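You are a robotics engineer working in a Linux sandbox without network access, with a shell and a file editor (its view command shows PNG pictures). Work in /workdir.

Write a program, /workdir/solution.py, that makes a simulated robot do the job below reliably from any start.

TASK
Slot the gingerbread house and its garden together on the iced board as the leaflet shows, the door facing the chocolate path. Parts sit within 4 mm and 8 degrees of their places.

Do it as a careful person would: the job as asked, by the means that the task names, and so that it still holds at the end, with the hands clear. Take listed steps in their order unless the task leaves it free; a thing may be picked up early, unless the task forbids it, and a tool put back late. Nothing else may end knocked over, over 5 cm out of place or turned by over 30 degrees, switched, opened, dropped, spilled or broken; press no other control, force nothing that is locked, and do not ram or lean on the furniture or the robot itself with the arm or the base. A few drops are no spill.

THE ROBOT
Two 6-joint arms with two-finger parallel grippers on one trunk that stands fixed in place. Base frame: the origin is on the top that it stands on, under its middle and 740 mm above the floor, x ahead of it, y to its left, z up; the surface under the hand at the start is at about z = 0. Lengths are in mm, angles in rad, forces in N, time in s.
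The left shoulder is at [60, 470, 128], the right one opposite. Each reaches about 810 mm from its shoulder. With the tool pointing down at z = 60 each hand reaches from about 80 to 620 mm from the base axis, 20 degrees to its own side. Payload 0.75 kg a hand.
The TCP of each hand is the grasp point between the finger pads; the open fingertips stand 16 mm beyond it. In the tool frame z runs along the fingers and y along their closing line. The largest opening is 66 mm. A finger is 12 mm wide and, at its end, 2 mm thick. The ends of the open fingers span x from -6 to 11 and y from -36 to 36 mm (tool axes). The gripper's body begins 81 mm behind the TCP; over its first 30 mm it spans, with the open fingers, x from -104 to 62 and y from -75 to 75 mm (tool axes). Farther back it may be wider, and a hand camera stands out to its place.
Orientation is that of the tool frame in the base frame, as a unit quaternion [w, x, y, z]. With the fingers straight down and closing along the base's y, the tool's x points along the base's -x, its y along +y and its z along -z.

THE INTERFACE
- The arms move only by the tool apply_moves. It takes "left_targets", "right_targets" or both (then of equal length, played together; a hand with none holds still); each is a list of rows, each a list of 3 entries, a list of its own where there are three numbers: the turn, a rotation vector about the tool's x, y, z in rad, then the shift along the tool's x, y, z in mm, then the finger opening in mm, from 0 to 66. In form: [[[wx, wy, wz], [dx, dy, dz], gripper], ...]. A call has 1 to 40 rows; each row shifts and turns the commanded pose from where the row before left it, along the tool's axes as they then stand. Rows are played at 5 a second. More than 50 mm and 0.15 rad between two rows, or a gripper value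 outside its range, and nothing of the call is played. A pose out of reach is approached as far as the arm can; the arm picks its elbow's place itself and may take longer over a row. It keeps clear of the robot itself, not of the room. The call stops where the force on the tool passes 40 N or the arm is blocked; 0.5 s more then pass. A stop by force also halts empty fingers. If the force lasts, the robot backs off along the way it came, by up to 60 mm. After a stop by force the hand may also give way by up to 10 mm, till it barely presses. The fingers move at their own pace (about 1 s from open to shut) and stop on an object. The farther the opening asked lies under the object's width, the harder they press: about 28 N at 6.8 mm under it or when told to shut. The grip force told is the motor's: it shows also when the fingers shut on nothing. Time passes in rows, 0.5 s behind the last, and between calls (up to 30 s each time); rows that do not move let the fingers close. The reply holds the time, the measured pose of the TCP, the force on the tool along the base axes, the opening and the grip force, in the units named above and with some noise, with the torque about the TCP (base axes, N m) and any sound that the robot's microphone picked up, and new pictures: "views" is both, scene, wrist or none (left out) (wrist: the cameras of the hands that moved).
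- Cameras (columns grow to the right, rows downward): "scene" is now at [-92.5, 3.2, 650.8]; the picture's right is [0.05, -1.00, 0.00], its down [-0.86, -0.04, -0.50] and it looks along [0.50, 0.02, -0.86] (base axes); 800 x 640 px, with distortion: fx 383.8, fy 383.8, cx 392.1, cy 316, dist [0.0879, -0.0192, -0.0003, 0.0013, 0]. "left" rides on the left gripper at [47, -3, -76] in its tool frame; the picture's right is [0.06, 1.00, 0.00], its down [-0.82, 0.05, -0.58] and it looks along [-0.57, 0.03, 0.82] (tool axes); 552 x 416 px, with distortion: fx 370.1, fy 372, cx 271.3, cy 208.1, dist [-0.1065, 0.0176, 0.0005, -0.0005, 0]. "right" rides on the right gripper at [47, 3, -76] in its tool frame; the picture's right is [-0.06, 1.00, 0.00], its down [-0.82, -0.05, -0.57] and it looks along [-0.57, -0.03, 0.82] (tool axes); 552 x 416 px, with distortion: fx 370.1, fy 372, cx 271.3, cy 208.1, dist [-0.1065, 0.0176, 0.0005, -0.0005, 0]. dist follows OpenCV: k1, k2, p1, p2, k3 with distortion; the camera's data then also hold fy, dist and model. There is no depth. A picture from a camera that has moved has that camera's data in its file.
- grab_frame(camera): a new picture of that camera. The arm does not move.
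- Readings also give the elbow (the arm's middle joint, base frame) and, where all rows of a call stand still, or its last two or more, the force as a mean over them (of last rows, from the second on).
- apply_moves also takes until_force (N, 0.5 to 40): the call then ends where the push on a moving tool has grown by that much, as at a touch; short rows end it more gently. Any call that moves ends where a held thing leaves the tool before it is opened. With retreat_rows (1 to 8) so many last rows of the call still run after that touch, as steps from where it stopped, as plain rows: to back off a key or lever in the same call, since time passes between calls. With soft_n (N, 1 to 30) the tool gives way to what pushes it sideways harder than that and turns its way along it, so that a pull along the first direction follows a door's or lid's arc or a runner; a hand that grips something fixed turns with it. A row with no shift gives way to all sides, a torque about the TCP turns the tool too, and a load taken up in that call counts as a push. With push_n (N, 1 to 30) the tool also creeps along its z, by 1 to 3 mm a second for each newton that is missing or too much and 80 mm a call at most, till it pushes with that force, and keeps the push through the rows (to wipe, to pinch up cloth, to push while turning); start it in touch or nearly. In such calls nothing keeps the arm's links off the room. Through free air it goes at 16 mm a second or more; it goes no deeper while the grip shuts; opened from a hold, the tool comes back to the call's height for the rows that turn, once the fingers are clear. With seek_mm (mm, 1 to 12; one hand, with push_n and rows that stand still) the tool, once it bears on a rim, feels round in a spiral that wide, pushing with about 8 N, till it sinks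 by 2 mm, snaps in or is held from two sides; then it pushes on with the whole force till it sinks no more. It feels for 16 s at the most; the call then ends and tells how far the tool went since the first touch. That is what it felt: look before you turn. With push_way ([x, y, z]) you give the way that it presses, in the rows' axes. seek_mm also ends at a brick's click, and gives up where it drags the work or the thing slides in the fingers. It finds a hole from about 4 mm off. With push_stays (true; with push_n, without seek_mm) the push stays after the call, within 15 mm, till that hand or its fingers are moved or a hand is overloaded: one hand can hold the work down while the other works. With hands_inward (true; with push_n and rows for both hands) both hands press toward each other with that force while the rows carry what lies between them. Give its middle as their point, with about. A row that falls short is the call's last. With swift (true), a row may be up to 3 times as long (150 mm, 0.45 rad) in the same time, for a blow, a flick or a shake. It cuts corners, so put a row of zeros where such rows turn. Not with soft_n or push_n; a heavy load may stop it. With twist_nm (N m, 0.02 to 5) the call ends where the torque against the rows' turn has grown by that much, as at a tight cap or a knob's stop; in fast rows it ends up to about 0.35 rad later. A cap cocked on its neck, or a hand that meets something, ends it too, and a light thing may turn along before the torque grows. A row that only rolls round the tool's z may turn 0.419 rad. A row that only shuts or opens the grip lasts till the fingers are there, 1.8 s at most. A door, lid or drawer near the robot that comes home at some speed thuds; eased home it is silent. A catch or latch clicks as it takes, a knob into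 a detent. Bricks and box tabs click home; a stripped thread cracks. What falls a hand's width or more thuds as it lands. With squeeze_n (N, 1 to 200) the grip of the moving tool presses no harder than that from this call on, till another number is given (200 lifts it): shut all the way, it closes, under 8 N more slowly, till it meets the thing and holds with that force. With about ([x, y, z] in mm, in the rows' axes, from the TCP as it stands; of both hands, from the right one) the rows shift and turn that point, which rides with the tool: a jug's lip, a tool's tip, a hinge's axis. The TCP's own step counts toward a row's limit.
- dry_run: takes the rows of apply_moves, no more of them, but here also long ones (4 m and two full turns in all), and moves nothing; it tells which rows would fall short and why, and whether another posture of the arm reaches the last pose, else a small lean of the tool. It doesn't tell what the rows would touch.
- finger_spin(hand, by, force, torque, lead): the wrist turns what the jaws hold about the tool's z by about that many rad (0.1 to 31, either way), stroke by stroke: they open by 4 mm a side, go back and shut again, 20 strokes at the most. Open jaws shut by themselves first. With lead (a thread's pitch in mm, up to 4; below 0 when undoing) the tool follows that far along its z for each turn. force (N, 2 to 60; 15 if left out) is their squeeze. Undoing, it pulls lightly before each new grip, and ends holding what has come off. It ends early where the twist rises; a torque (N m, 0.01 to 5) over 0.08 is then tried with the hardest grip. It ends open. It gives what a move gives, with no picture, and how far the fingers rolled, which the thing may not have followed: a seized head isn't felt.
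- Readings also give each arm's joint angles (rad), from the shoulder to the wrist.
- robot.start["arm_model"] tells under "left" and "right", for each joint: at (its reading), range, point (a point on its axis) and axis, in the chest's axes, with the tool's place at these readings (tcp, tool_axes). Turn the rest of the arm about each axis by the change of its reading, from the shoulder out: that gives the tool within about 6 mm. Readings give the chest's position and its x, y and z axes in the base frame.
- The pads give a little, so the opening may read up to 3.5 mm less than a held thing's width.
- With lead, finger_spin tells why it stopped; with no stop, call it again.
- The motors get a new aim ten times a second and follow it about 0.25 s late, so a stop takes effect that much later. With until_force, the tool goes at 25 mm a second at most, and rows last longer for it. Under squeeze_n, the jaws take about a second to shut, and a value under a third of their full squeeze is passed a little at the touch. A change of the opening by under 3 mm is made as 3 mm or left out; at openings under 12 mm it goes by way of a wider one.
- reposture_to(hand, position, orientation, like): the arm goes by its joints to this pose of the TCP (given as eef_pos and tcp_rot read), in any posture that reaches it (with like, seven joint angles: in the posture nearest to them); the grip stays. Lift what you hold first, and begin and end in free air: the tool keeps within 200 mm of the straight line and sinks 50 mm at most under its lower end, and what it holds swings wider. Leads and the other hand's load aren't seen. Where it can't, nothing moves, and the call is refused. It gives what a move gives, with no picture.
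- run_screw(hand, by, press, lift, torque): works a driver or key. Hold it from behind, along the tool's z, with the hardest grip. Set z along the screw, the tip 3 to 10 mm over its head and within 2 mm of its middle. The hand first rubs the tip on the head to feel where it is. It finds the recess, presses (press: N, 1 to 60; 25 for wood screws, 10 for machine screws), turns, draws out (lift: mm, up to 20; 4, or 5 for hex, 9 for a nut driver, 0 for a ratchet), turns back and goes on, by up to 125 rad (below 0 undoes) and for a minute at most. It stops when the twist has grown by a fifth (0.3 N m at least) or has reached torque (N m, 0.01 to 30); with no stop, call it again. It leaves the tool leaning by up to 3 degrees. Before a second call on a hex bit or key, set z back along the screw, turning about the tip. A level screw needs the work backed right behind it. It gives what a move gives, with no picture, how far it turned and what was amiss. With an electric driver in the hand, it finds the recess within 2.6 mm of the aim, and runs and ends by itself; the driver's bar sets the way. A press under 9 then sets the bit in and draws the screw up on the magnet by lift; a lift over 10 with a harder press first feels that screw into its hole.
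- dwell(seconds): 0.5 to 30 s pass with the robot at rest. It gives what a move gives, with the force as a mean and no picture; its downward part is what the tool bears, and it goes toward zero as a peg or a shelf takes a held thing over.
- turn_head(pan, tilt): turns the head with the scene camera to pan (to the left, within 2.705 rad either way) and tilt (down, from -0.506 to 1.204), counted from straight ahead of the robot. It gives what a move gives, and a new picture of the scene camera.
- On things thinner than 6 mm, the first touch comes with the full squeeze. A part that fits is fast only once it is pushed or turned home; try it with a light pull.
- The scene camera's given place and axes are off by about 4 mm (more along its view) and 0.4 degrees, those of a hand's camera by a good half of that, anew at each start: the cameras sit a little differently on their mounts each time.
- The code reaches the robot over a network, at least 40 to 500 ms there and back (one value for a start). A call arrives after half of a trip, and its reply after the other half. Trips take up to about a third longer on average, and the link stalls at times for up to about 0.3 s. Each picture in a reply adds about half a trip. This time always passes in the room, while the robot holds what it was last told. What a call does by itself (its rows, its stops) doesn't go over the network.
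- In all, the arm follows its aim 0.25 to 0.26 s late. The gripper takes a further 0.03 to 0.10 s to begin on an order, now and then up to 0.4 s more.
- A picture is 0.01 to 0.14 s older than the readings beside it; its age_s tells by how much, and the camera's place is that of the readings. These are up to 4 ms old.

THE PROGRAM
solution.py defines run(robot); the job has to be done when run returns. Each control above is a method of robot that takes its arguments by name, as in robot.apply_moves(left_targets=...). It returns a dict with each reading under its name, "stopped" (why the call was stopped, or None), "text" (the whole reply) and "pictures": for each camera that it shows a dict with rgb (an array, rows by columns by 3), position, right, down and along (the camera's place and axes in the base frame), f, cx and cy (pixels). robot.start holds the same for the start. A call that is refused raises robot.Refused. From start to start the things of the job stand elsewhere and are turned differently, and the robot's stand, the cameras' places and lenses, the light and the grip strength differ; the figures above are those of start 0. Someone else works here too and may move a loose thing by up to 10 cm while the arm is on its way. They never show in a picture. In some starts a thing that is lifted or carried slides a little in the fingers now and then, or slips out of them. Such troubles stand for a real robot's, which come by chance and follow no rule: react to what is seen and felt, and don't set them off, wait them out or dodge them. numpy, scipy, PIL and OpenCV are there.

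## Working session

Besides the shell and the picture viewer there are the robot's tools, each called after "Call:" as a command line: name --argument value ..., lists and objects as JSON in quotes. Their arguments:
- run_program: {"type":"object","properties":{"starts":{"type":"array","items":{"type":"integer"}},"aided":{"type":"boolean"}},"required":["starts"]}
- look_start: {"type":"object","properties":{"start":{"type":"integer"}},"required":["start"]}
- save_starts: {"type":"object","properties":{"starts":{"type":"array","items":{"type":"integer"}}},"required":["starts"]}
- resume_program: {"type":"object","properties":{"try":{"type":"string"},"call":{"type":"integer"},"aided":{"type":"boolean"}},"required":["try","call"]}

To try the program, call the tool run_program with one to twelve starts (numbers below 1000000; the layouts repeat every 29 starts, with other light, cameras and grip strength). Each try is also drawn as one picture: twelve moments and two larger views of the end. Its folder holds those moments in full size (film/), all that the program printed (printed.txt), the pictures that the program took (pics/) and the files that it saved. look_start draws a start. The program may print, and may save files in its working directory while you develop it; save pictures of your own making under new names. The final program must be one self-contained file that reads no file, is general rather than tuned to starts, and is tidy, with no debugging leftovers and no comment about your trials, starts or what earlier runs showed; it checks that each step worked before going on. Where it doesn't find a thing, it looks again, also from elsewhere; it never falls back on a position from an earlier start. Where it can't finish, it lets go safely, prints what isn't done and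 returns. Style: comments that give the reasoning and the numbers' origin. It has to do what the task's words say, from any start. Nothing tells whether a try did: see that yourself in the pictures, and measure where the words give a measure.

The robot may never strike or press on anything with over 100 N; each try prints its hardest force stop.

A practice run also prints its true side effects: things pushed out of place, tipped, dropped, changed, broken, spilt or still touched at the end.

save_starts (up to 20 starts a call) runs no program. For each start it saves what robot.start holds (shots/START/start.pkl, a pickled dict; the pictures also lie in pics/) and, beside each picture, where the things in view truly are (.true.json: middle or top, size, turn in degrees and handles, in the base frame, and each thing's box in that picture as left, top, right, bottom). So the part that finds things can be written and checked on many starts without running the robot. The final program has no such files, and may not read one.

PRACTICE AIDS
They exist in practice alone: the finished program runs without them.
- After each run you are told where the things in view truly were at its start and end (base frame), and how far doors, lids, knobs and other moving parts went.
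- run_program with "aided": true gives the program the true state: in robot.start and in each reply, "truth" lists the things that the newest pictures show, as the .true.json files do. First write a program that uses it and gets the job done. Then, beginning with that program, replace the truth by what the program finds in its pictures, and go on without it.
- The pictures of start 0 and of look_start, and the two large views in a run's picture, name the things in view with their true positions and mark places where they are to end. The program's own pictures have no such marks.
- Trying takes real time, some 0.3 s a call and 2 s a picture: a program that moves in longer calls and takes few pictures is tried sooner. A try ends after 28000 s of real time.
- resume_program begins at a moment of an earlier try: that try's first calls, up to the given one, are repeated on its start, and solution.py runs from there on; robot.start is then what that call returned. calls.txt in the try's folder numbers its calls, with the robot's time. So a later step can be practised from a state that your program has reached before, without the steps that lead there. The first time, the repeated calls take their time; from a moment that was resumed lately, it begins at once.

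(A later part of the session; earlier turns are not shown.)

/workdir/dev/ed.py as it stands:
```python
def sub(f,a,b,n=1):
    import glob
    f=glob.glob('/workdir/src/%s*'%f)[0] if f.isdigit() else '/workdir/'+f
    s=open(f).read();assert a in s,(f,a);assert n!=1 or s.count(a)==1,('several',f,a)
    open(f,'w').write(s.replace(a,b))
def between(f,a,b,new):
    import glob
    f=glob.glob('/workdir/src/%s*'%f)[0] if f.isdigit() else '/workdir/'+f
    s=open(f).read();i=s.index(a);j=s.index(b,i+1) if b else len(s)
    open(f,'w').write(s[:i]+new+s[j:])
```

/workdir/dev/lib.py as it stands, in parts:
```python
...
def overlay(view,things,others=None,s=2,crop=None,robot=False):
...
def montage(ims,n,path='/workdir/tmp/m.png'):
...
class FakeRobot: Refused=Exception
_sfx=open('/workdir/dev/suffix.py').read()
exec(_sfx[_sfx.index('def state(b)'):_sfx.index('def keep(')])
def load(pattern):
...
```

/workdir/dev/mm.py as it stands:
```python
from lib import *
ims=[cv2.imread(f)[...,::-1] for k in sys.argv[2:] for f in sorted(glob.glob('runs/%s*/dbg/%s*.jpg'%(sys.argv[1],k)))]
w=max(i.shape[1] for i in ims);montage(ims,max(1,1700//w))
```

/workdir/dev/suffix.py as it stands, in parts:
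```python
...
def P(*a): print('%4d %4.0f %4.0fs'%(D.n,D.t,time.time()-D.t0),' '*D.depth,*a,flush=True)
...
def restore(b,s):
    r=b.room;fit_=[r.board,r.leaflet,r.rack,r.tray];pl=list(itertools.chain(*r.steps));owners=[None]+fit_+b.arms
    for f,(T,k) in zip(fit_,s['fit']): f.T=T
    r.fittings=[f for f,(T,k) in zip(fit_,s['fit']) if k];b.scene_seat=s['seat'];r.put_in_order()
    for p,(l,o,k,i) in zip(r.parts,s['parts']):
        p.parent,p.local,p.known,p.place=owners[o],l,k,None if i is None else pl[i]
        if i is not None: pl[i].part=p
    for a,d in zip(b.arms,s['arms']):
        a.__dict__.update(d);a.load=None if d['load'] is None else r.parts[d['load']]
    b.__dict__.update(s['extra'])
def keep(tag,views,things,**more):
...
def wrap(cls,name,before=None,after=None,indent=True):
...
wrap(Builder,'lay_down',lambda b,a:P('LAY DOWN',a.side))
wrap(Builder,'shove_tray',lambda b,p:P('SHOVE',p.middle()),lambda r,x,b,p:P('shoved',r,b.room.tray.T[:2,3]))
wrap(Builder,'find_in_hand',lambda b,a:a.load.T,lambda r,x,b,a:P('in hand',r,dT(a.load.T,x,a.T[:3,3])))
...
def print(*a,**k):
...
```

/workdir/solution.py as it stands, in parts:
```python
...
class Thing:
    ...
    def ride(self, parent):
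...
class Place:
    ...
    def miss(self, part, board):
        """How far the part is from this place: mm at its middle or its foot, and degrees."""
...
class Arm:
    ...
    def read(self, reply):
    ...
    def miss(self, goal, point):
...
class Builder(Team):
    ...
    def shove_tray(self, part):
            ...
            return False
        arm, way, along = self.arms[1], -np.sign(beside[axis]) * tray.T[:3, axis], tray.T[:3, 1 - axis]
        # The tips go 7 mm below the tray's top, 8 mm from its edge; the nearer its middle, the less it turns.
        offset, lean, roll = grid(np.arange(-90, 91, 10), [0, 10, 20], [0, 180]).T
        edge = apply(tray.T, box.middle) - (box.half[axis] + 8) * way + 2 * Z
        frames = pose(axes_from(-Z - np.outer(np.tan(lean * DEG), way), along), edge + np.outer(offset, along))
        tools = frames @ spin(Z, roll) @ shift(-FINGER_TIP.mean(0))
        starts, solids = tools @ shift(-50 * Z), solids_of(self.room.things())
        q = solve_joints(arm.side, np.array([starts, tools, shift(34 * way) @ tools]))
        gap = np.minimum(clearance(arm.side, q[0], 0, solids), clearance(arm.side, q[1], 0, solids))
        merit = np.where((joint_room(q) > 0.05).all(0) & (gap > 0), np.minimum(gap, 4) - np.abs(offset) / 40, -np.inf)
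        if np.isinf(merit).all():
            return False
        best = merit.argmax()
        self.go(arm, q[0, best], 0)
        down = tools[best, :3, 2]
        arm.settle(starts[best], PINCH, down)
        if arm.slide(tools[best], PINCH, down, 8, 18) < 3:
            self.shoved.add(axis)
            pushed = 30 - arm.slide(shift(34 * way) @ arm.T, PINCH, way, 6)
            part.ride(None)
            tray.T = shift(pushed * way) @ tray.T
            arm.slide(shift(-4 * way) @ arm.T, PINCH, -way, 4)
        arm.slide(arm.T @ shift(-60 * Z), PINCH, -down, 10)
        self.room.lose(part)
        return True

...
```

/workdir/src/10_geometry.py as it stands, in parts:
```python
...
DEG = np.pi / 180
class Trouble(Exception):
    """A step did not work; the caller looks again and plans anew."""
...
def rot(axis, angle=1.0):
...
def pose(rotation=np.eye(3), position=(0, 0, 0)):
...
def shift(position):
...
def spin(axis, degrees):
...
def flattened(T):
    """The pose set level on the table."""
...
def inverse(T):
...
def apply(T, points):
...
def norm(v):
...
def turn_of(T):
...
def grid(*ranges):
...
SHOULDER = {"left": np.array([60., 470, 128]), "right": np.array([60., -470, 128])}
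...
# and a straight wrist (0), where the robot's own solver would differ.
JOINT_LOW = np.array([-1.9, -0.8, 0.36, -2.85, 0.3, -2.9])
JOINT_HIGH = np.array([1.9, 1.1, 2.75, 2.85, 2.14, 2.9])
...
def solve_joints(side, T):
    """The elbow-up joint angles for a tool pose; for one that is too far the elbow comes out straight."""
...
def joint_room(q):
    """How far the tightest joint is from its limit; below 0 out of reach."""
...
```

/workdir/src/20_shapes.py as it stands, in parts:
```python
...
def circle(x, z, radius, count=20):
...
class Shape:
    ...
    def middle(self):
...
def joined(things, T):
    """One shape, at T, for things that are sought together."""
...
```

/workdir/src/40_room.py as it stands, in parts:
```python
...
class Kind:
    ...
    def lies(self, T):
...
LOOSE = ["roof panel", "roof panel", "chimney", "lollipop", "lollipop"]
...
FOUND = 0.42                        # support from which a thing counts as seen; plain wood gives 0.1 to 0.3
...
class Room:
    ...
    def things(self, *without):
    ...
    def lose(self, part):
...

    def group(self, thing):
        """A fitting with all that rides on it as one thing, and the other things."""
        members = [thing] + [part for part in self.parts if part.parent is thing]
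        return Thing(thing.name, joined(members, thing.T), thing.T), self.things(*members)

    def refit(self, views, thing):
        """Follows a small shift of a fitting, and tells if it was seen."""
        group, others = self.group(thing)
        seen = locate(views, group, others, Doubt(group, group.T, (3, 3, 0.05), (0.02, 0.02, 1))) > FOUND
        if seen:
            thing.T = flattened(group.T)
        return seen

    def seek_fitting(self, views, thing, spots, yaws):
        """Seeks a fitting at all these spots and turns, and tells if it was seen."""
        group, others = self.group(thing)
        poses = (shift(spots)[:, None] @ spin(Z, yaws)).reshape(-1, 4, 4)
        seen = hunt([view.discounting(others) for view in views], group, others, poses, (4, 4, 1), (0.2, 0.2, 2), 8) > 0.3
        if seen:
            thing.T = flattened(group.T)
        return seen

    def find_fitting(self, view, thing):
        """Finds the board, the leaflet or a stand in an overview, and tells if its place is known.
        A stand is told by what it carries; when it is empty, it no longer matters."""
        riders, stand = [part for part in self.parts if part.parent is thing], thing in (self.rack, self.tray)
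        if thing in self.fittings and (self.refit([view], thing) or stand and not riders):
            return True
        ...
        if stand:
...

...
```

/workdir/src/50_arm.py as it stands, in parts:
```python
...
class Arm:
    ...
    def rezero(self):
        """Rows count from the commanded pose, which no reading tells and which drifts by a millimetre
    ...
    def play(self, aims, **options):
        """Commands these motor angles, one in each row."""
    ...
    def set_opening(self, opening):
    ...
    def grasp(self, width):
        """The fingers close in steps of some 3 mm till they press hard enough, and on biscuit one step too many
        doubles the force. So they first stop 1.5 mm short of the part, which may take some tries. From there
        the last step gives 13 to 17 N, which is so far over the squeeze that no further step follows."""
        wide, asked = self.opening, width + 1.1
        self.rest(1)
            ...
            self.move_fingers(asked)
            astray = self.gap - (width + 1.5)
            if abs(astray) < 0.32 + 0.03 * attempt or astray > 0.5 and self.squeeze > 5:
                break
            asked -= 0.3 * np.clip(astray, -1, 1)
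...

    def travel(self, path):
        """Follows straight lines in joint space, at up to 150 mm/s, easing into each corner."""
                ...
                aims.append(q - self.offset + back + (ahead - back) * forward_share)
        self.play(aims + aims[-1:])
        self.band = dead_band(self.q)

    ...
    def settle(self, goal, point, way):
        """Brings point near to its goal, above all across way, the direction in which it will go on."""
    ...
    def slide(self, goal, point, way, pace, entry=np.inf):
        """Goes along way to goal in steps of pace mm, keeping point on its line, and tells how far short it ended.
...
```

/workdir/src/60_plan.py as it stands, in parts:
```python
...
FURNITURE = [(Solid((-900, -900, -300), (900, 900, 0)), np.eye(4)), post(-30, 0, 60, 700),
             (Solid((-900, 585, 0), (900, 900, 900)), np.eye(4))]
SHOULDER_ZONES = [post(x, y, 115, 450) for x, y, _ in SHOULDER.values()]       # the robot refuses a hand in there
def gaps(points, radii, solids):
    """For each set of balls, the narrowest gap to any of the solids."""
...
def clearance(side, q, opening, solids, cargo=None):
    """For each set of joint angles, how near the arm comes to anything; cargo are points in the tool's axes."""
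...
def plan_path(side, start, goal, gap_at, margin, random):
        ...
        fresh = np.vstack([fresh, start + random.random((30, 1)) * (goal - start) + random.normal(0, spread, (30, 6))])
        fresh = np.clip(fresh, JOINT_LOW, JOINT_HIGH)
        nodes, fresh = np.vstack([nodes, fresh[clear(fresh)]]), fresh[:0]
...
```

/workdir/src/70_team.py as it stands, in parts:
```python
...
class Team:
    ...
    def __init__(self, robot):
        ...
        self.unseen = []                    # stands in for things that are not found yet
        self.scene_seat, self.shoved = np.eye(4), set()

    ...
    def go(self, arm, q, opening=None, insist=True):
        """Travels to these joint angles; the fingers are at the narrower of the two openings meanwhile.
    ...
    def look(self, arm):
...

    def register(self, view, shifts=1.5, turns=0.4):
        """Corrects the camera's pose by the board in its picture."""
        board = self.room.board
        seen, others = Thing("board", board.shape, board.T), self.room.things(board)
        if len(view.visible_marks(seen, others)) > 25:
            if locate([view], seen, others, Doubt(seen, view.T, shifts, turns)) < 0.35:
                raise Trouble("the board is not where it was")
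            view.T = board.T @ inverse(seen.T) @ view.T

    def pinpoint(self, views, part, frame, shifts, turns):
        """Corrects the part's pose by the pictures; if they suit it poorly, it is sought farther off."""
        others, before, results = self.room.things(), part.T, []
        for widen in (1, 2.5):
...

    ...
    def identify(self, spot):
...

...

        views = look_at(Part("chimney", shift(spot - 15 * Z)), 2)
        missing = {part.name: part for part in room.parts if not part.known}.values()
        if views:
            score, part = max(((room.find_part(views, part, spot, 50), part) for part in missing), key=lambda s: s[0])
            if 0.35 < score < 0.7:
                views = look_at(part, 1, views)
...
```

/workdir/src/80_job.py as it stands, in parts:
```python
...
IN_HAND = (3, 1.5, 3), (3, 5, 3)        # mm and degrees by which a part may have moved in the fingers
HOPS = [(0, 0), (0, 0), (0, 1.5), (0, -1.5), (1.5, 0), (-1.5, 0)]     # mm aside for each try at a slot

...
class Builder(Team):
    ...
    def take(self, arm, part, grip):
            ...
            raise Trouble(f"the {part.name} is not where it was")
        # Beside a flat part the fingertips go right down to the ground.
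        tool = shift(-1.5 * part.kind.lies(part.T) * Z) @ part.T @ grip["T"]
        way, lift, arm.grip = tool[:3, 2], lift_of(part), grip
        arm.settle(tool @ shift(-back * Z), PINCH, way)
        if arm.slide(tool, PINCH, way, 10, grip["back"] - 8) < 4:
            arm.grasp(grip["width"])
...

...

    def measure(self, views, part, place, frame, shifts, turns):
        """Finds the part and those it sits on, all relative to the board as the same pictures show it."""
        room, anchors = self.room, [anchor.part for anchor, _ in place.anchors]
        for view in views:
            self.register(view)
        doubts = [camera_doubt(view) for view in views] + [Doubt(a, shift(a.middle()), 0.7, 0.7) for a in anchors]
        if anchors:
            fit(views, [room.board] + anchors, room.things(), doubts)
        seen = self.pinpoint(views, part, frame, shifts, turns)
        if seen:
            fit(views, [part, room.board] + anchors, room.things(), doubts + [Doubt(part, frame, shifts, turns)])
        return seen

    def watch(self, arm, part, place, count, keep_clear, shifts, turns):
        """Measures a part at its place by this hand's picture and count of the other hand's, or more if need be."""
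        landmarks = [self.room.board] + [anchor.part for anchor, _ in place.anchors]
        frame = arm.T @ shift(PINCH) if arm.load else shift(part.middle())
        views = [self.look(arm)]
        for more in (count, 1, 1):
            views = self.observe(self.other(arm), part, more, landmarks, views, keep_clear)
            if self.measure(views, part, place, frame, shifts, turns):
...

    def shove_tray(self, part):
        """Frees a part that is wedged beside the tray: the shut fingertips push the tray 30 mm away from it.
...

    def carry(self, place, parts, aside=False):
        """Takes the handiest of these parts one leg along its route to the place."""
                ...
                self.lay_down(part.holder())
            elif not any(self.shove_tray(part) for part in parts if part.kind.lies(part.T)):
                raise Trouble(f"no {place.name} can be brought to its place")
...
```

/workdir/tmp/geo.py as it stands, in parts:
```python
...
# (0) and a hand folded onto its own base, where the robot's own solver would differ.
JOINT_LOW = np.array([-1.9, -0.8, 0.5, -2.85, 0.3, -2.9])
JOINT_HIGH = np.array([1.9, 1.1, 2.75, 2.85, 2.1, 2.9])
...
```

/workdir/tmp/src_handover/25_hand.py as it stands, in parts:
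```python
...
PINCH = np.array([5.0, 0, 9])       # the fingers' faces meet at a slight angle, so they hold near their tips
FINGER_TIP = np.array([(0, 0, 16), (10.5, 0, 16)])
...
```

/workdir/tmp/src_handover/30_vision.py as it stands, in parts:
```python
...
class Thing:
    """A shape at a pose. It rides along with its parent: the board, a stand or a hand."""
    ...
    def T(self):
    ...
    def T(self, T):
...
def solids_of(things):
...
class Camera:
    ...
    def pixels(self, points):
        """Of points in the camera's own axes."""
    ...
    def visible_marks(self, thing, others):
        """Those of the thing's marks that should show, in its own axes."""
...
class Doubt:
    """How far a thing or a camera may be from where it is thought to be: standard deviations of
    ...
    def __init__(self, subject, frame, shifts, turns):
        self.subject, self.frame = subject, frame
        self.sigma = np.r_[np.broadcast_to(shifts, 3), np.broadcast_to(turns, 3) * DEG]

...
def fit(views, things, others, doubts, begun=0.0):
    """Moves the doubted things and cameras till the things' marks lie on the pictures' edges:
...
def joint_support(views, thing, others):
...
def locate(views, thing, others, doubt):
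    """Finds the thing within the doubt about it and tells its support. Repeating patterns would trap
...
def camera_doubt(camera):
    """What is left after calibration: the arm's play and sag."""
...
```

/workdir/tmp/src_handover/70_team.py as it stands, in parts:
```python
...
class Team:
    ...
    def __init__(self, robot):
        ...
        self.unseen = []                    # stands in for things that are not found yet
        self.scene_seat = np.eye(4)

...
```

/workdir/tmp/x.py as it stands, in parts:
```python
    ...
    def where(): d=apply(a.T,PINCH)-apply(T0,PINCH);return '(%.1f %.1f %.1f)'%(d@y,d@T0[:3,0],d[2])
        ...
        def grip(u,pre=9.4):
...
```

```bash
cd /workdir && sed -n 98,106p src/10_geometry.py | cut -c1-150; cat > tmp/e.py <<'E'
from ed import *
sub('10','[-1.9, -0.8, 0.36,','[-1.9, -0.8, 0.5,')
sub('30','''        self.subject, self.frame = subject, frame
''','''        # Rounding errors in the frame would treble with each fit.
        self.subject, self.frame = subject, pose(rot(turn_of(frame)), frame[:3, 3])
''')
sub('60','np.clip(fresh, JOINT_LOW, JOINT_HIGH)','np.clip(fresh, JOINT_LOW + 0.2, JOINT_HIGH - 0.05)')
sub('50','''            if abs(astray) < 0.32 + 0.03 * attempt or astray > 0.5 and self.squeeze > 5:
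''','''            if width > 12 or -0.3 < astray < 0.27 + 0.05 * attempt or astray > 0.5 and self.squeeze > 5:
''')
sub('50','width + 1.1','width + 1')
sub('50','(width + 1.5)','(width + 1.35)')
between('50','        """The fingers close in steps','        wide, asked','''        """Under 12 mm the fingers close in steps of some 3 mm till they press hard enough, and on biscuit one step
        too many doubles the force. So they first stop 1.35 mm short of the part, which may take some tries.
        From there the last step gives 11 to 17 N, so far over the squeeze that no further one follows."""
''')
sub('50','def travel(self, path):','def travel(self, path, **options):')
sub('50','self.play(aims + aims[-1:])','self.play(aims + aims[-1:], **options)')
between('70','    def register','    def pinpoint','''    def register(self, view, shifts=1.5, turns=0.4):
        """Corrects the camera's pose by the board, and tells if enough of that is in its picture."""
        board = self.room.board
        seen, others = Thing("board", board.shape, board.T), self.room.things(board)
        if len(view.visible_marks(seen, others)) < 25:
            return False
        if locate([view], seen, others, Doubt(seen, view.T, shifts, turns)) < 0.35:
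            raise Trouble("the board is not where it was")
        view.T = board.T @ inverse(seen.T) @ view.T
        return True

''')
between('80','    def measure','    def watch','''    def measure(self, views, part, place, frame, shifts, turns):
        """Finds the part and those it sits on, all relative to the board as the same pictures show it.
        A camera that does not see the board may be some mm astray, so it is first lined up by the part."""
        room, anchors = self.room, [anchor.part for anchor, _ in place.anchors]
        firm = [view for view in views if self.register(view)] or list(views)
        doubts = [camera_doubt(view) for view in firm] + [Doubt(a, shift(a.middle()), 0.7, 0.7) for a in anchors]
        if anchors:
            fit(firm, [room.board] + anchors, room.things(), doubts)
        if not self.pinpoint(firm, part, frame, shifts, turns):
            return False
        for view in [view for view in views if view not in firm]:
            seen = Thing(part.name, part.shape, part.T)
            if locate([view], seen, room.things(part), Doubt(seen, shift(part.middle()), 3, 0.7)) > FOUND:
                view.T = shift(part.middle() - seen.middle()) @ view.T
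                firm.append(view)
                doubts.append(Doubt(view, view.T, 3, 0.3))
        fit(firm, [part, room.board] + anchors, room.things(), doubts + [Doubt(part, frame, shifts, turns)])
        return True

''')
sub('80','''        # Beside a flat part the fingertips go right down to the ground.
        tool = shift(-1.5 * part.kind.lies(part.T) * Z) @ part.T @ grip["T"]
''','''        # Beside a flat part the fingertips go right down to the ground, and may well meet it early.
        flat = part.kind.lies(part.T)
        tool = shift(-1.5 * flat * Z) @ part.T @ grip["T"]
''')
sub('80','grip["back"] - 8) < 4:','grip["back"] - 8) < 4 + 5 * flat:')
between('80','    def shove_tray','    def carry','''    def drag(self, part):
        """Frees a lying part that no grip gets at: the shut fingertips press on it and draw it into the open."""
        plan = find_drag(self.room, part)
        if plan is None:
            return False
        side, tool, stroke = plan
        arm, down = self.arms[side == "right"], tool[:3, 2]
        spot = apply(part.T, part.kind.spot)
        self.go(arm, solve_joints(side, tool @ shift(-50 * Z)), 30)
        if self.pinpoint([self.look(arm)], part, shift(part.middle()), (2.5, 2.5, 1), 2.5):
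            tool = shift(apply(part.T, part.kind.spot) - spot) @ tool
            arm.set_opening(0)
            arm.settle(tool @ shift(-50 * Z), PINCH, down)
            arm.slide(tool, PINCH, down, 8, 22)
            path = solve_joints(side, shift(np.linspace(0, stroke, int(norm(stroke) / 30) + 2)) @ arm.T)
            try:
                arm.travel(path, push_n=DRAG_PRESS, push_way=(-arm.T[2, :3]).tolist())
            finally:
                arm.travel([arm.q, solve_joints(side, shift(50 * Z) @ arm.T)])
                arm.rezero()
        self.room.lose(part)
        return True

''')
sub('80','self.shove_tray(part)','self.drag(part)')
sub('80','HOPS = [','DRAG_PRESS = 3.0                        # N; some tens of times the weight of what is dragged\nHOPS = [')
sub('70','self.scene_seat, self.shoved = np.eye(4), set()','self.scene_seat = np.eye(4)')
open('/workdir/src/60_plan.py','a').write('''def find_drag(room, part):
    """The side, the tool's first pose and the stroke by which a lying part is best drawn into the open, or None.
    What trails 30 mm behind the fingertips needs room as well, and each 12 mm of the stroke cost one of room."""
    solids, spot = solids_of(room.things(part)), apply(part.T, part.kind.spot)
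    strokes = (rot(Z, np.arange(0, 360, 3) * DEG) @ X)[:, None] * np.arange(0, 221, 10)[:, None]
    points = (spot + strokes).reshape(-1, 1, 3)
    free = gaps(points, 0, [solid for solid in solids if apply(solid[1], solid[0].middle + solid[0].half)[2] > spot[2] - 2]
                + FURNITURE[1:] + SHOULDER_ZONES).reshape(strokes.shape[:2])
    passable = np.minimum.accumulate(free, 1) > min(free[0, 0], 16) - 1.5
    merit = np.where(passable, free + np.roll(free, 3, 1) - norm(strokes) / 12, -np.inf)[:, 3:]
    roll, azimuth, lean = grid(np.arange(0, 360, 30), np.arange(0, 360, 45), [0, 12, 24]).T
    tools = shift(spot + 2 * Z) @ spin(Z, azimuth) @ spin(Y, 180 - lean) @ spin(Z, roll) @ shift(-FINGER_TIP.mean(0))
    options = []
    for row in np.argsort(-merit.max(1))[:24:2]:
        stroke = strokes[row, 3 + merit[row].argmax()]
        moves = np.vstack([np.linspace(0, stroke, int(norm(stroke) / 15) + 2), stroke + 50 * Z])
        for side in SHOULDER if np.isfinite(merit[row].max()) else ():
            q = solve_joints(side, np.concatenate([shift(moves)[:, None] @ tools, [tools @ shift(-50 * Z)]]))
            good = np.flatnonzero((joint_room(q) > 0.1).all(0) & (np.ptp(q, axis=0) < 1.2).all(1))
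            if len(good):
                gap = clearance(side, q[:, good].reshape(-1, 6), 0, solids + [] * 0).reshape(len(q), -1).min(0)
                worth = np.where(gap > 2, merit[row].max() + 4 * np.minimum(gap, 10) - lean[good] / 3, -np.inf)
                options.append((worth.max(), side, tools[good[worth.argmax()]], stroke))
    worth, *plan = max(options, key=lambda option: option[0], default=[-np.inf])
    return plan if np.isfinite(worth) else None


''')
sub('dev/suffix.py',"wrap(Builder,'shove_tray',lambda b,p:P('SHOVE',p.middle()),lambda r,x,b,p:P('shoved',r,b.room.tray.T[:2,3]))","wrap(None,'find_drag',None,lambda r,x,room,p:P('DRAG',p.middle(),r and (r[0],r[1][:3,2],r[2])))")
sub('dev/suffix.py',"b.__dict__.update(s['extra'])","pass")
sub('sm','SHOVE|shoved','DRAG')
E
./py tmp/e.py; tail -c 1500 src/60_plan.py | grep -n "^def\|^$" | head -3; ls runs/073_start{65,67,69,80} | grep state | tr '\n' ' ' | cut -c1-600
```

```text
SHOULDER = {"left": np.array([60., 470, 128]), "right": np.array([60., -470, 128])}
JOINT_SIGN = {"left": np.array([-1, 1, 1, -1, 1, -1]), "right": np.ones(6)}
UPPER_ARM, FOREARM, HAND = np.array([59.55, 0, 300]), 300., 200.
# Well inside the joints' ranges, and away from a straight elbow (0.2)
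# and a straight wrist (0), where the robot's own solver would differ.
JOINT_LOW = np.array([-1.9, -0.8, 0.36, -2.85, 0.3, -2.9])
JOINT_HIGH = np.array([1.9, 1.1, 2.75, 2.85, 2.14, 2.9])

20:
21:
state_0066.pkl state_0120.pkl state_0123.pkl state_0125.pkl state_0127.pkl state_0130.pkl state_0213.pkl state_0288.pkl state_0358.pkl state_0431.pkl state_0578.pkl state_0797.pkl state_0998.pkl state_0061.pkl state_0107.pkl state_0110.pkl state_0112.pkl state_0114.pkl state_0117.pkl state_0202.pkl state_0289.pkl state_0382.pkl state_0450.pkl state_0516.pkl state_0628.pkl state_0706.pkl state_0788.pkl state_0856.pkl state_0929.pkl state_1017.pkl state_1086.pkl state_1182.pkl state_1255.pkl state_1339.pkl state_1343.pkl state_1345.pkl state_0058.pkl state_0107.pkl state_0110.pkl state_0112.pkl 
```

```bash
cd /workdir && cat > tmp/e.py <<'E'
from ed import *
between('60','    points = (spot + strokes)','    passable = np.minimum.acc','''    walls = solids_of(thing for thing in room.things(part) if apply(thing.T, thing.shape.skin)[:, 2].max() > spot[2])
    free = gaps((spot + strokes).reshape(-1, 1, 3), 0, walls + FURNITURE[1:] + SHOULDER_ZONES).reshape(strokes.shape[:2])
''')
sub('60',' + [] * 0','')
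E
./py tmp/e.py; cat > tmp/g.py <<'E'
from lib import *
for k in '073_start65/state_0066 073_start67/state_0061 073_start69/state_0058 073_start80/state_1222 073_start80/state_1077 073_start85/state_00 073_start60/state_1314'.split():
    b,_,_=load(k);room=b.room
    for p in room.parts:
        if p.name=='lollipop' and p.kind.lies(p.T):
            t=time.time();r=find_drag(room,p);print(k,apply(p.T,p.kind.spot),p.T[:3,2],r and (r[0],r[1][:3,2],r[2]),'%.1fs'%(time.time()-t))
E
./py tmp/g.py; (./py dev/f1.py 0 3 7 8 14 18 > tmp/a.txt &  ./py dev/f1.py 19 22 25 27 28 15 > tmp/b.txt; wait; cat tmp/a.txt tmp/b.txt | sed 's/wal://g;s/roo://g;s/tre://g;s/fen://g')
```

```text
073_start65/state_0066 [ 288.65 -141.59   15.84] [ 0.96 -0.18  0.21] None 7.1s
073_start67/state_0061 [ 466.28 -267.4     2.82] [ 0.07 -1.   -0.05] ('right', array([ 0.,  0., -1.]), array([29.39, 40.45,  0.  ])) 5.9s
073_start67/state_0061 [ 347.13 -123.61    3.63] [0.96 0.28 0.01] ('right', array([ 0.,  0., -1.]), array([-210.,    0.,    0.])) 2.0s
073_start69/state_0058 [ 476.27 -275.25    3.42] [ 0.13 -0.99 -0.02] ('right', array([ 0.,  0., -1.]), array([21.79, 33.55,  0.  ])) 6.1s
073_start69/state_0058 [ 309.13 -125.01    4.76] [ 0.95  0.29 -0.07] ('right', array([ 0.,  0., -1.]), array([-170.,    0.,    0.])) 2.7s
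073_start80/state_1222 [ 452.26 -209.13    9.58] [0.66 0.75 0.11] None 4.5s
073_start80/state_1077 [ 443.43 -158.32   12.12] [0.67 0.73 0.16] None 5.4s
073_start80/state_1077 [ 452.26 -209.13    9.58] [0.66 0.75 0.11] None 5.6s
073_start85/state_00 [ 311.53 -122.53    4.31] [-0.96  0.29  0.02] ('right', array([ 0.,  0., -1.]), array([-136.94,   29.11,    0.  ])) 10.1s
073_start60/state_1314 [ 501.43 -183.97    3.97] [ 0.52  0.85 -0.04] ('right', array([-0., -0., -1.]), array([-23.29, -86.93,   0.  ])) 6.6s
073_start60/state_1314 [ 467.05 -184.42    2.07] [ 0.33 -0.94  0.02] ('right', array([ 0.,  0., -1.]), array([20.71, 77.27,  0.  ])) 6.2s
0 [lol:R12t] [lol:R12t] L1 L2 win:L1 doo:L1 R7tL2 R2 chi:R2 L1 L6sR1 man:L1 sno:L2 lol:L4 lol:R9sR2 R6sL2 R1 90s
3 L1 L2 doo:L1 win:L1 R7tL2 R2 chi:R2 L1 L2 sno:L1 man:L9tR1 lol:R3 lol:R2 R9tL2 R2 56s
7 [lol:??] L1 L1 win:L1 doo:L1 R2 R2 chi:R7tR2 L1 L1 sno:L6sR1 man:L1 lol:R2 lol:?? R1 R1 22s
8 L1 L1 win:L1 doo:L1 R2 R2 chi:R1 L1 L1 sno:L2 man:L1 lol:R2 lol:R5 R1 R2 33s
14 L1 L1 doo:L1 win:L1 R2 R2 chi:R1 L4 L1 man:L1 sno:L1 lol:R7sL2 lol:R2 R10tL2 R10tL2 83s
18 L1 L1 win:L1 doo:L1 R2 R3 chi:R1 L1 L1 sno:L2 man:L1 lol:R2 lol:R6 R1 R2 39s
19 L1 L1 doo:L1 win:L1 R2 R2 chi:R1 L4 L1 man:L1 sno:L1 lol:R11tL4 lol:R12tL4 R9tL2 R9tL2 108s
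22 L2 L2 win:L1 doo:L1 R4 R2 chi:R1 L1 L6sR1 man:L1 sno:L2 lol:R9sL2 lol:R16tR9sR2 L4 R1 117s
25 L2 L2 doo:L1 win:L1 R5 R2 chi:R2 L1 L2 sno:L1 man:L2 lol:R3 lol:R11sR2 L4 R2 54s
27 [lol:??] L1 L1 win:L1 doo:L1 R2 R2 chi:L2 L1 L1 sno:L2 man:L1 lol:R2 lol:?? R1 R2 15s
28 L1 L2 doo:L1 win:L2 R2 R2 chi:R1 L4 L1 man:L1 sno:L1 lol:R12tL5 lol:R12tL5 R7sL2 R2 96s
15 L1 L1 doo:L1 win:L1 R2 R2 chi:R8tR2 L4 L1 man:L1 sno:L1 lol:R12tL5 lol:R13tL4 R9tL2 R9tL2 103s
```

```bash
cd /workdir && cat > tmp/e.py <<'E'
from ed import *
between('60','def find_drag',None,'''def find_drag(room, part):
    """The side, the tool's first pose and the stroke by which a lying part is best drawn into the open, or None.
    One that is propped up comes down flat within the first 30 mm. What trails 30 mm behind the fingertips
    needs room as well, and every 12 mm of the stroke cost as much as one of room."""
    skin, spot = apply(part.T, part.shape.skin), apply(part.T, part.kind.spot)
    flat = np.r_[spot[:2], max(skin[:, 2].min(), 0) + 7]
    touch = np.r_[spot[:2], skin[norm(skin[:, :2] - spot[:2]) < 7, 2].max() - 2]
    walls = solids_of(thing for thing in room.things(part) if apply(thing.T, thing.shape.skin)[:, 2].max() > flat[2])
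    lengths = np.arange(0, 221, 10)
    strokes = (rot(Z, np.arange(0, 360, 3) * DEG) @ X)[:, None] * lengths[:, None]
    free = gaps((flat + strokes).reshape(-1, 1, 3), 0, walls + FURNITURE[1:] + SHOULDER_ZONES).reshape(strokes.shape[:2])
    passable = np.logical_and.accumulate(free > np.minimum(free[0, 0] - 1.5 + lengths / 4, 13), 1)
    merit = np.where(passable & (lengths >= 30), free + np.roll(free, 3, 1) - lengths / 12, -np.inf)
    roll, azimuth, lean = np.unique(grid(np.arange(0, 360, 45), np.arange(0, 360, 45), [0, 12, 24]), axis=0).T
    tools = shift(touch) @ spin(Z, azimuth) @ spin(Y, 180 - lean) @ spin(Z, roll) @ shift(-FINGER_TIP.mean(0))
    solids, options = solids_of(room.things(part)), []
    for row in np.argsort(-merit.max(1))[:24:3]:
        stroke = strokes[row, merit[row].argmax()]
        moves = np.linspace(0, stroke, int(norm(stroke) / 25) + 2)
        moves += np.outer(np.minimum(norm(moves) / 30, 1), flat - touch)
        course = np.concatenate([shift(np.vstack([moves, stroke + 50 * Z]))[:, None] @ tools, [tools @ shift(-50 * Z)]])
        for side in SHOULDER if np.isfinite(merit[row].max()) else ():
            q = solve_joints(side, course)
            good = np.flatnonzero((joint_room(q) > 0.1).all(0) & (np.ptp(q, axis=0) < 1.2).all(1))
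            if len(good):
                gap = clearance(side, q[:, good].reshape(-1, 6), 0, solids).reshape(len(q), -1).min(0)
                worth = np.where(gap > 0, merit[row].max() + 4 * gap - lean[good] / 3, -np.inf)
                options.append((worth.max(), side, tools[good[worth.argmax()]], stroke))
    worth, *plan = max(options, key=lambda option: option[0], default=[-np.inf])
    return plan if np.isfinite(worth) else None


''')
sub('60','np.unique(grid(np.arange(0, 360, 45), np.arange(0, 360, 45), [0, 12, 24]), axis=0).T','grid(np.arange(0, 360, 45), np.arange(0, 360, 45), [0, 12, 24]).T')
E
./py tmp/e.py; ./py tmp/g.py
```

```text
073_start65/state_0066 [ 288.65 -141.59   15.84] [ 0.96 -0.18  0.21] None 0.2s
073_start67/state_0061 [ 466.28 -267.4     2.82] [ 0.07 -1.   -0.05] ('right', array([ 0.,  0., -1.]), array([29.39, 40.45,  0.  ])) 1.9s
073_start67/state_0061 [ 347.13 -123.61    3.63] [0.96 0.28 0.01] ('right', array([-0., -0., -1.]), array([-210.,    0.,    0.])) 0.6s
073_start69/state_0058 [ 476.27 -275.25    3.42] [ 0.13 -0.99 -0.02] ('right', array([-0.,  0., -1.]), array([21.79, 33.55,  0.  ])) 1.8s
073_start69/state_0058 [ 309.13 -125.01    4.76] [ 0.95  0.29 -0.07] ('right', array([-0., -0., -1.]), array([69.62,  7.32,  0.  ])) 0.5s
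073_start80/state_1222 [ 452.26 -209.13    9.58] [0.66 0.75 0.11] None 1.1s
073_start80/state_1077 [ 443.43 -158.32   12.12] [0.67 0.73 0.16] ('right', array([ 0.,  0., -1.]), array([-23.51,  32.36,   0.  ])) 1.5s
073_start80/state_1077 [ 452.26 -209.13    9.58] [0.66 0.75 0.11] None 1.4s
073_start85/state_00 [ 311.53 -122.53    4.31] [-0.96  0.29  0.02] ('right', array([ 0.,  0., -1.]), array([-148.15,   23.47,    0.  ])) 2.8s
073_start60/state_1314 [ 501.43 -183.97    3.97] [ 0.52  0.85 -0.04] ('right', array([-0.,  0., -1.]), array([-23.29, -86.93,   0.  ])) 2.0s
073_start60/state_1314 [ 467.05 -184.42    2.07] [ 0.33 -0.94  0.02] ('right', array([-0., -0., -1.]), array([20.71, 77.27,  0.  ])) 2.4s
```

```bash
cd /workdir && cat > tmp/v.py <<'E'
from lib import *
ims=[]
for s,t,lim in((65,(268,-135),66),(80,(433,-230),9999)):
    fs=[f for f in sorted(glob.glob('runs/073_start%d/dbg/*find_lol*.pkl'%s)) if norm(pickle.load(open(f,'rb'))['near'][:2]-t)<45 and int(f.split('/')[-1][:4])<=lim]
    b,vs,d=load(fs[-1][5:-4]);p=min([p for p in b.room.parts if p.name=='lollipop'],key=lambda p:norm(p.middle()[:2]-t))
    print(p.T,b.room.tray.T[:2,3],b.room.leaflet.T[:2])
    for v in vs[:3]:
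        im=overlay(v,[p,b.room.leaflet],s=2)
        for th in(b.room.tray,b.room.board,b.room.leaflet):
            pts=apply(inverse(v.T)@th.T,th.shape.skin[th.shape.skin[:,2]<28]);pts=pts[pts[:,2]>30]
            for u in v.pixels(pts): cv2.circle(im,tuple(np.int32(u*2)),1,(0,0,255),-1)
        c=v.pixels(apply(inverse(v.T),p.middle()))*2;ims.append(cv2.getRectSubPix(im,(400,330),(float(c[0]),float(c[1]))))
montage(ims,3)
E
./py tmp/v.py
```

```text
[[  -0.27   -0.05    0.96  232.97]
 [  -0.47   -0.86   -0.18 -131.05]
 [   0.84   -0.5     0.21    3.51]
 [   0.      0.      0.      1.  ]] [ 364.72 -199.8 ] [[  -0.06    1.      0.    517.17]
 [  -1.     -0.06    0.   -292.3 ]]
[[   0.61    0.44    0.66  414.08]
 [  -0.61   -0.27    0.75 -252.35]
 [   0.51   -0.86    0.11    3.4 ]
 [   0.      0.      0.      1.  ]] [ 320.46 -195.14] [[   0.04    1.      0.    478.82]
 [  -1.      0.04    0.   -302.91]]
```

View /workdir/tmp/m.png

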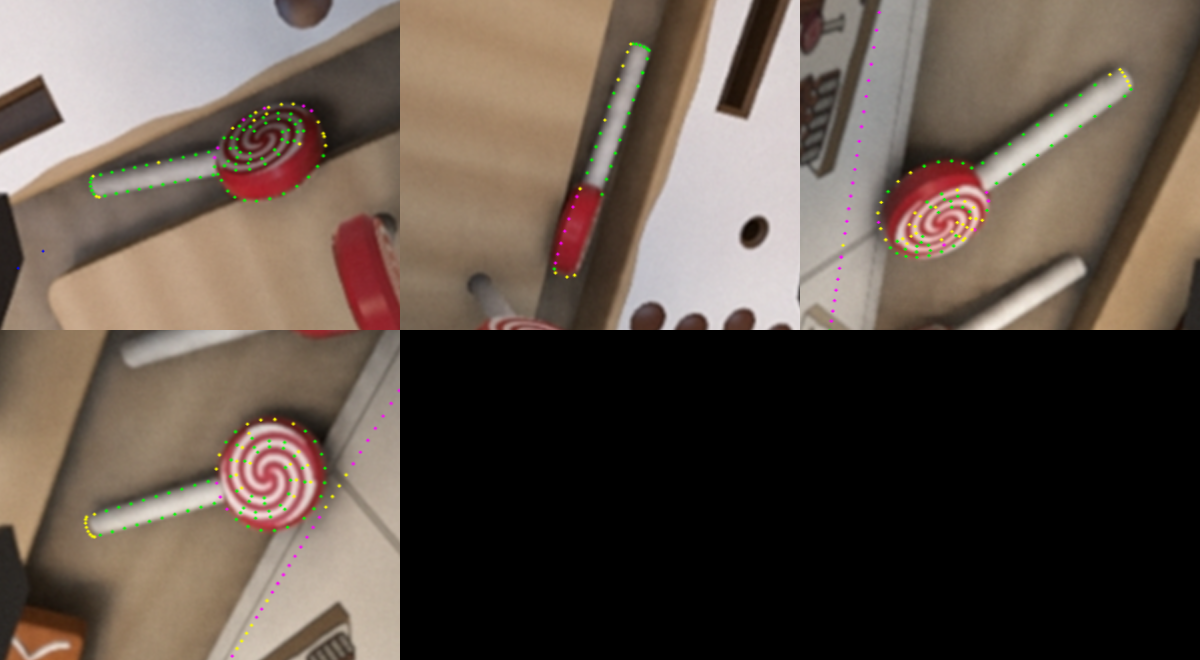

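```bash
cd /workdir && cat > tmp/e.py <<'E'
from ed import *
old=open('/workdir/runs/073_start65/solution.py').read()
sh=old[old.index('    def shove_tray'):old.index('    def carry')]
sh=sh.replace('''            pushed = 30 - arm.slide(shift(34 * way) @ arm.T, PINCH, way, 6)
            part.ride(None)
            tray.T = shift(pushed * way) @ tray.T
''','''            start = arm.T
            arm.travel(solve_joints(arm.side, shift(np.linspace(0, 36 * way, 5)) @ start))
            part.ride(None)
            tray.T = shift((-arm.miss(start, PINCH) @ way - 4) * way) @ tray.T
''').replace('shift(34 * way) @ tools','shift(36 * way) @ tools')
sub('80','    def carry',sh+'    def carry')
sub('80','any(self.drag(part) for','any(self.drag(part) or self.shove_tray(part) for')
sub('70','self.scene_seat = np.eye(4)','self.scene_seat, self.shoved = np.eye(4), set()')
sub('60','    for row in np.argsort(-merit.max(1))[:24:3]:','    for row in np.arange(0, 120, 10) + merit.max(1).reshape(-1, 10).argmax(1):      # the best of every 30 degrees')
sub('dev/suffix.py',"wrap(None,'find_drag'","wrap(Builder,'shove_tray',lambda b,p:P('SHOVE',p.middle()),lambda r,x,b,p:P('shoved',r,b.room.tray.T[:2,3]))\nwrap(None,'find_drag'")
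sub('sm','DRAG','DRAG|shoved')
E
./py tmp/e.py; ./py tmp/g.py | grep "start80\|start69" | cut -c1-170; cat > tmp/l.py <<'E'
from lib import *
for s in (59,60,66,67,69,73,80,83):
    vs=[]
    for f in sorted(glob.glob('runs/073_start%d/dbg/00*find_*.pkl'%s)):
        b,v,d=load(f[5:-4]);L=b.room.leaflet
        vs+=[x for x in v if len(x.visible_marks(L,b.room.things()))>25 and not any(np.allclose(x.T0,y.T0) for y in vs)]
    if not vs: continue
    T0=L.T;others=b.room.things(L)
    for k in range(2): r=locate(vs[:6],L,others,Doubt(L,L.T,(5,5,.05),(.02,.02,1)))
    E=inverse(T0)@L.T;print(s,len(vs),'%.2f'%r,E[:2,3],'%.1f'%(turn_of(E)[2]/DEG),'dist',T0[:2,3])
E
./py tmp/l.py
```

```text
073_start69/state_0058 [ 476.27 -275.25    3.42] [ 0.13 -0.99 -0.02] ('right', array([-0.,  0., -1.]), array([21.79, 33.55,  0.  ])) 2.8s
073_start69/state_0058 [ 309.13 -125.01    4.76] [ 0.95  0.29 -0.07] ('right', array([-0., -0., -1.]), array([69.62,  7.32,  0.  ])) 0.4s
073_start80/state_1222 [ 452.26 -209.13    9.58] [0.66 0.75 0.11] None 0.6s
073_start80/state_1077 [ 443.43 -158.32   12.12] [0.67 0.73 0.16] ('right', array([ 0.21,  0.  , -0.98]), array([21.79, 33.55,  0.  ])) 1.9s
073_start80/state_1077 [ 452.26 -209.13    9.58] [0.66 0.75 0.11] None 0.7s
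59 7 0.70 [1.81 0.1 ] 0.1 dist [ 525.8  -234.19]
60 6 0.61 [-0.57 -0.22] -0.0 dist [ 523.9  -240.03]
66 7 0.43 [ 1.09 -0.08] 0.0 dist [ 525.42 -270.71]
67 7 0.42 [-0.25 -0.3 ] -0.0 dist [ 537.4  -295.81]
69 6 0.49 [-2.53 -3.72] -0.2 dist [ 537.54 -284.03]
73 7 0.51 [ 6.14 -4.67] 1.0 dist [ 501.83 -267.16]
80 9 0.57 [ 4.3  -6.65] 2.5 dist [ 478.82 -302.91]
83 5 0.84 [ 0.29 -0.03] 0.0 dist [ 486.88 -240.59]
```

```bash
cd /workdir && cat > tmp/e.py <<'E'
from ed import *
between('40','    def refit','    def seek_fitting','''    def refit(self, views, thing):
        """Follows a small shift of a fitting, if that plainly suits the pictures better, and tells if it was seen."""
        group, others = self.group(thing)
        before = joint_support(views, group, others)
        after = locate(views, group, others, Doubt(group, group.T, (3, 3, 0.05), (0.02, 0.02, 1)))
        if after > max(FOUND, before + 0.05):
            thing.T = flattened(group.T)
        return max(before, after) > FOUND

''')
sub('70','''        missing = {part.name''','''        room.refit(views, room.leaflet) if views else None
        missing = {part.name''')
sub('70','''        room.refit(views, room.leaflet) if views else None
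        missing = {part.name: part for part in room.parts if not part.known}.values()
        if views:
''','''        missing = {part.name: part for part in room.parts if not part.known}.values()
        if views:
            room.refit(views, room.leaflet)
''')
E
./py tmp/e.py; cat > tmp/g2.py <<'E'
from lib import *
import inspect
src=open('src/60_plan.py').read();src=src[src.index('def find_drag'):].replace("            if len(good):","            print(row,side,stroke,'%.0f'%merit[row].max(),len(good))\n            if len(good):").replace("                worth = np.where","                print(gap.max())\n                worth = np.where").replace("    passable =","    print(flat,touch,free[0,0]);passable =")
exec(src)
b,_,_=load('073_start80/state_1222');p=[p for p in b.room.parts if p.name=='lollipop' and p.kind.lies(p.T)][0];find_drag(b.room,p)
print([(t.name,gaps(apply(p.T,p.kind.spot)[None,None],0,t.solids())[0].round()) for t in b.room.things(p) if gaps(apply(p.T,p.kind.spot)[None,None],0,t.solids())[0]<40])
E
./py tmp/g2.py | head -14
```

```text
[ 452.26 -209.13    7.  ] [ 452.26 -209.13   12.16] -1.365966047843557
19 left [16.34 25.16  0.  ] 4 0
19 right [16.34 25.16  0.  ] 4 161
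-3.4042109032117054
25 left [12.94 48.3   0.  ] 10 0
25 right [12.94 48.3   0.  ] 10 155
-3.4042109032117054
96 left [ 15.45 -47.55   0.  ] 12 0
96 right [ 15.45 -47.55   0.  ] 12 165
-3.4042109032117054
100 left [ 20.   -34.64   0.  ] 7 0
100 right [ 20.   -34.64   0.  ] 7 165
-3.4042109032117054
[('leaflet', np.float64(24.0)), ('tray', np.float64(-1.0))]
```

```bash
cd /workdir && grep -v '^$' runs/073_start80/printed.txt | grep "fitting tray\|seek tray\|TAKE.*fence\|TAKE.*lolli\|LOSE" | cut -c1-5,17-100 | awk '{k=$0; sub(/^ *[0-9]+/,"",k); if(k!=p) print; p=k}' | head -14; for s in 59 60 61 65 66 67 69 73 83 85; do grep "fitting tray\|seek tray" runs/073_start$s/printed.txt | awk -v s=$s '{gsub(/[][]/," "); x=$7; y=$8; if(NR==1||x<a)a=x; if(NR==1||x>b)b=x; if(NR==1||y<c)c=y; if(NR==1||y>d)d=y} END{printf "%s x %s..%s y %s..%s; ",s,a,b,c,d}'; done
```

```text
   5  fitting tray True [ 316.  -189.6] -89.5 0.60/503
  33  fitting tray True [ 321.6 -195.9] -88.7 0.65/503
  37  seek tray True [ 320.5 -195.1] 0.67/342 0.50/206
 560   fitting tray True [ 383.7 -209.9] -89.1 0.44/1207
 561   fitting tray True [ 383.1 -209.2] -89.0 0.45/1207
 561   LOSE fence
 561   LOSE chimney
 568   seek tray True [ 382.6 -208.2] 0.68/225 0.14/71
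1077  TAKE right lollipop [16.  0. 60.] w9 z[-1.  0.  0.] b18
1140  TAKE left lollipop [ 0.  0. 60.] w9 z[ 0.5 -0.  -0.9] b36
1226   fitting tray True [ 383.  -209.4] -89.5 0.56/522
1227   fitting tray True [ 383.  -209.4] -89.6 0.56/522
1232   fitting tray True [ 383.  -209.4] -89.5 0.56/522
1233   fitting tray True [ 383.  -209.4] -89.6 0.56/522
59 x 360.8..365.5 y -206.1..-198.3; 60 x 365...372.4 y -203.8..-194.7; 61 x 360.6..365.5 y -262.8..-251.1; 65 x 363.4..371.7 y -232.4..-196.1; 66 x 368.8..376.8 y -208.1..-186.4; 67 x 367.9..371.8 y -201.1..-193.9; 69 x 368.9..372.2 y -200.3..-193.5; 73 x 363.3..370.5 y -203.6..-190.6; 83 x 314.3..322.8 y -203.4..-188.; 85 x 370.3..375.6 y -209...-193.4; 
```

```bash
cd /workdir && cat > tmp/e.py <<'E'
from ed import *
between('40','    def group','    def refit','''    def group(self, thing):
        """A fitting with all that is slotted into it as one thing, and the other things."""
        members = [thing] + [part for part in self.parts if part.parent is thing and (part.place or part.name not in LOOSE)]
        return Thing(thing.name, joined(members, thing.T), thing.T), self.things(*members)

''')
sub('40','''        riders, stand = [part for part in self.parts if part.parent is thing], thing in (self.rack, self.tray)
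''','''        riders = [part for part in self.parts if part.parent is thing and part.name not in LOOSE]
        stand = thing in (self.rack, self.tray)
''')
E
./py tmp/e.py; f(){ grep -v '^$' runs/073_start$1/printed.txt | awk -v a=$2 -v b=$3 '$1>=a && $1<=b' | grep -v "fitting\|overview\|identify\|RECOVER\|route" | grep "$4" | cut -c1-5,17-150 | head -$5; }; f 83 1010 1060 lolli 6; echo; f 85 1280 1330 lolli 6; echo; f 61 520 600 "roof" 7; echo; f 66 1130 1266 "measured\|slide\|TAKE\|GRASP" 16
```

```text
1012    pin lollipop True  moved [ 0.2  0.3 -0.2] [0.  0.2 0.4] 
1013  TAKE right lollipop [ 0.  5. 33.] w6 z[-0.  -1.   0.3] b18
1018   pin lollipop False 0.00/53 moved [ 0. -0. -0.] [0. 0. 0.] 
1018   LOSE lollipop
1029    find lollipop 0.77 [432.6 -87.3   4.9]  1s
1029  TAKE right lollipop [ 0.  5. 33.] w6 z[-0.  -1.   0.3] b18

1281  TAKE right lollipop [ 0.  0. 60.] w9 z[-0.5  0.  -0.9] b36
1286   pin lollipop False 0.20/30 moved [ 0.  0. -0.] [-0.  0.  0.] 
1286   LOSE lollipop
1297    find lollipop 0.48 [ 320.2 -227.5   44.2]  2s
1299    find lollipop 0.56 [ 320.7 -227.4   43.6]  3s
1299  TAKE right lollipop [ 0.  0. 60.] w9 z[-0.5  0.  -0.9] b36

 522    pin roof panel True  moved [ 1.9  0.8 -0.1] [ 0.1  0.5 -0.2] 
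 523  TAKE left roof panel [50.  0. 17.] w20 z[ 0.  0. -1.] b30
 529   pin roof panel True 0.67/271 moved [ 0.5  2.3 -0.4] [1.1 0.2 0.3] 
 568   LOSE roof panel
 575    find roof panel 0.72 [106.6  91.1  12.1]  5s
 575  TAKE left roof panel [50.  0. 17.] w20 z[ 0.  0. -1.] b30
 580   pin roof panel True 0.65/249 moved [ 0.6  0.7 -1.5] [-0.1 -0.1  0.4] 

1136   measured 0.86/39 0.52/86 0.75/74 board 0.99/15 0.99/54 0.99/25 off goal [-0.5  0.9 15.9] [ 2.6  0.8 -0.2] miss 15.9 2.8 cams 1.1 1.3
1149   measured 0.88/37 0.53/84 board 0.00/0 0.99/62 off goal [0.2 1.5 2.1] [ 1.1 -0.6  1.2] miss 2.5 1.7 cams 0.4 1.2
1161   measured 0.85/37 0.48/84 0.78/72 board 0.99/15 0.99/47 1.00/24 off goal [ 0.4  0.5 17. ] [1.7 0.4 0. ] miss 17.0 1.7 cams 1.1 1.0 0.
1174   measured 0.88/37 0.50/80 board 0.00/0 0.99/62 off goal [0.  1.3 2.1] [ 1.3 -0.3  1.1] miss 2.5 1.7 cams 0.5 1.3
1185   measured 0.83/37 0.49/84 0.78/72 board 0.99/15 0.99/49 1.00/24 off goal [-0.7  0.9 16.7] [2.  0.4 0.1] miss 16.7 2.0 cams 1.0 1.3 0.
1198   measured 0.88/36 0.49/81 board 0.00/0 0.99/62 off goal [-0.   1.3  2.1] [ 1.  -0.7  0.8] miss 2.5 1.5 cams 0.3 1.2
1209   measured 0.85/37 0.50/84 0.75/72 board 0.99/15 0.98/51 0.99/24 off goal [-0.2  0.3 15.7] [ 1.1  0.2 -0.1] miss 15.7 1.2 cams 0.9 1.5
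1217   slide right 16 in 7, short 1.6, aside 0.6 f [-3.7, 0.9, 20.3]
1220   measured 0.88/36 0.51/82 board 0.00/0 0.99/62 off goal [0.1 1.4 2.1] [ 1.  -0.3  0.8] miss 2.5 1.3 cams 0.3 1.2
1231   measured 0.87/37 0.50/84 0.77/72 board 0.98/15 0.99/51 0.99/24 off goal [ 0.   0.4 16.4] [ 1.2  0.5 -0.3] miss 16.4 1.3 cams 1.1 1.3
1244   measured 0.87/37 0.49/81 board 0.00/0 0.98/64 off goal [-0.6  0.8  2.2] [ 0.8 -0.3  0.6] miss 2.4 1.1 cams 0.5 1.0
1255   measured 0.86/37 0.50/84 0.76/72 board 0.99/16 0.99/47 1.00/25 off goal [-0.5  1.2 17.4] [1.2 0.4 0.1] miss 17.4 1.3 cams 1.1 1.1 0.
```

```bash
cd /workdir && grep -v '^$' runs/073_start65/printed.txt | awk '$1>=797' | grep -v "fitting\|overview\|  pin roof.*moved.*xx" | grep -v "measured\|slide right [12]\|  pin " | cut -c1-5,17-140 | tail -15; ./py dev/mm.py 073_start65 0998 1003; ./py -c "
import cv2;im=cv2.imread('tmp/m.png');cv2.imwrite('tmp/m.png',cv2.resize(im,None,fx=.7,fy=.7,interpolation=cv2.INTER_AREA))"
```

```text
 890   slide right 9 in 3, short 9.7, aside 2.5 f [-0.2, 16.6, 2.3]
Tryine roof panel does not go in.
 949  RECOVER
 957   in hand False [-0.   0.1  0.7] [0.1 0.  0. ]
 957   LAY DOWN right
 988    LOSE roof panel
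 991    open right from 19.1/7 to 66.1/0
 994   identify at [ 118.8 -207.8   15. ]
 998    find roof panel 0.75 [ 112.5 -213.7   12.7]  2s
 998  route roof panel right 1.9 [50.  0. 17.] w20 z[ 0.  0. -1.] b30  0s
 998  TAKE right roof panel [50.  0. 17.] w20 z[ 0.  0. -1.] b30
1003   LOSE roof panel
Tryine roof panel is not where it was.
END w; END wall 1.9 0.1; END door gable 2.8 0.8; END window gable 2.8 1.0; END roof panel 1.1 0.1; END roof panel None; END chimn
1004  finished
```

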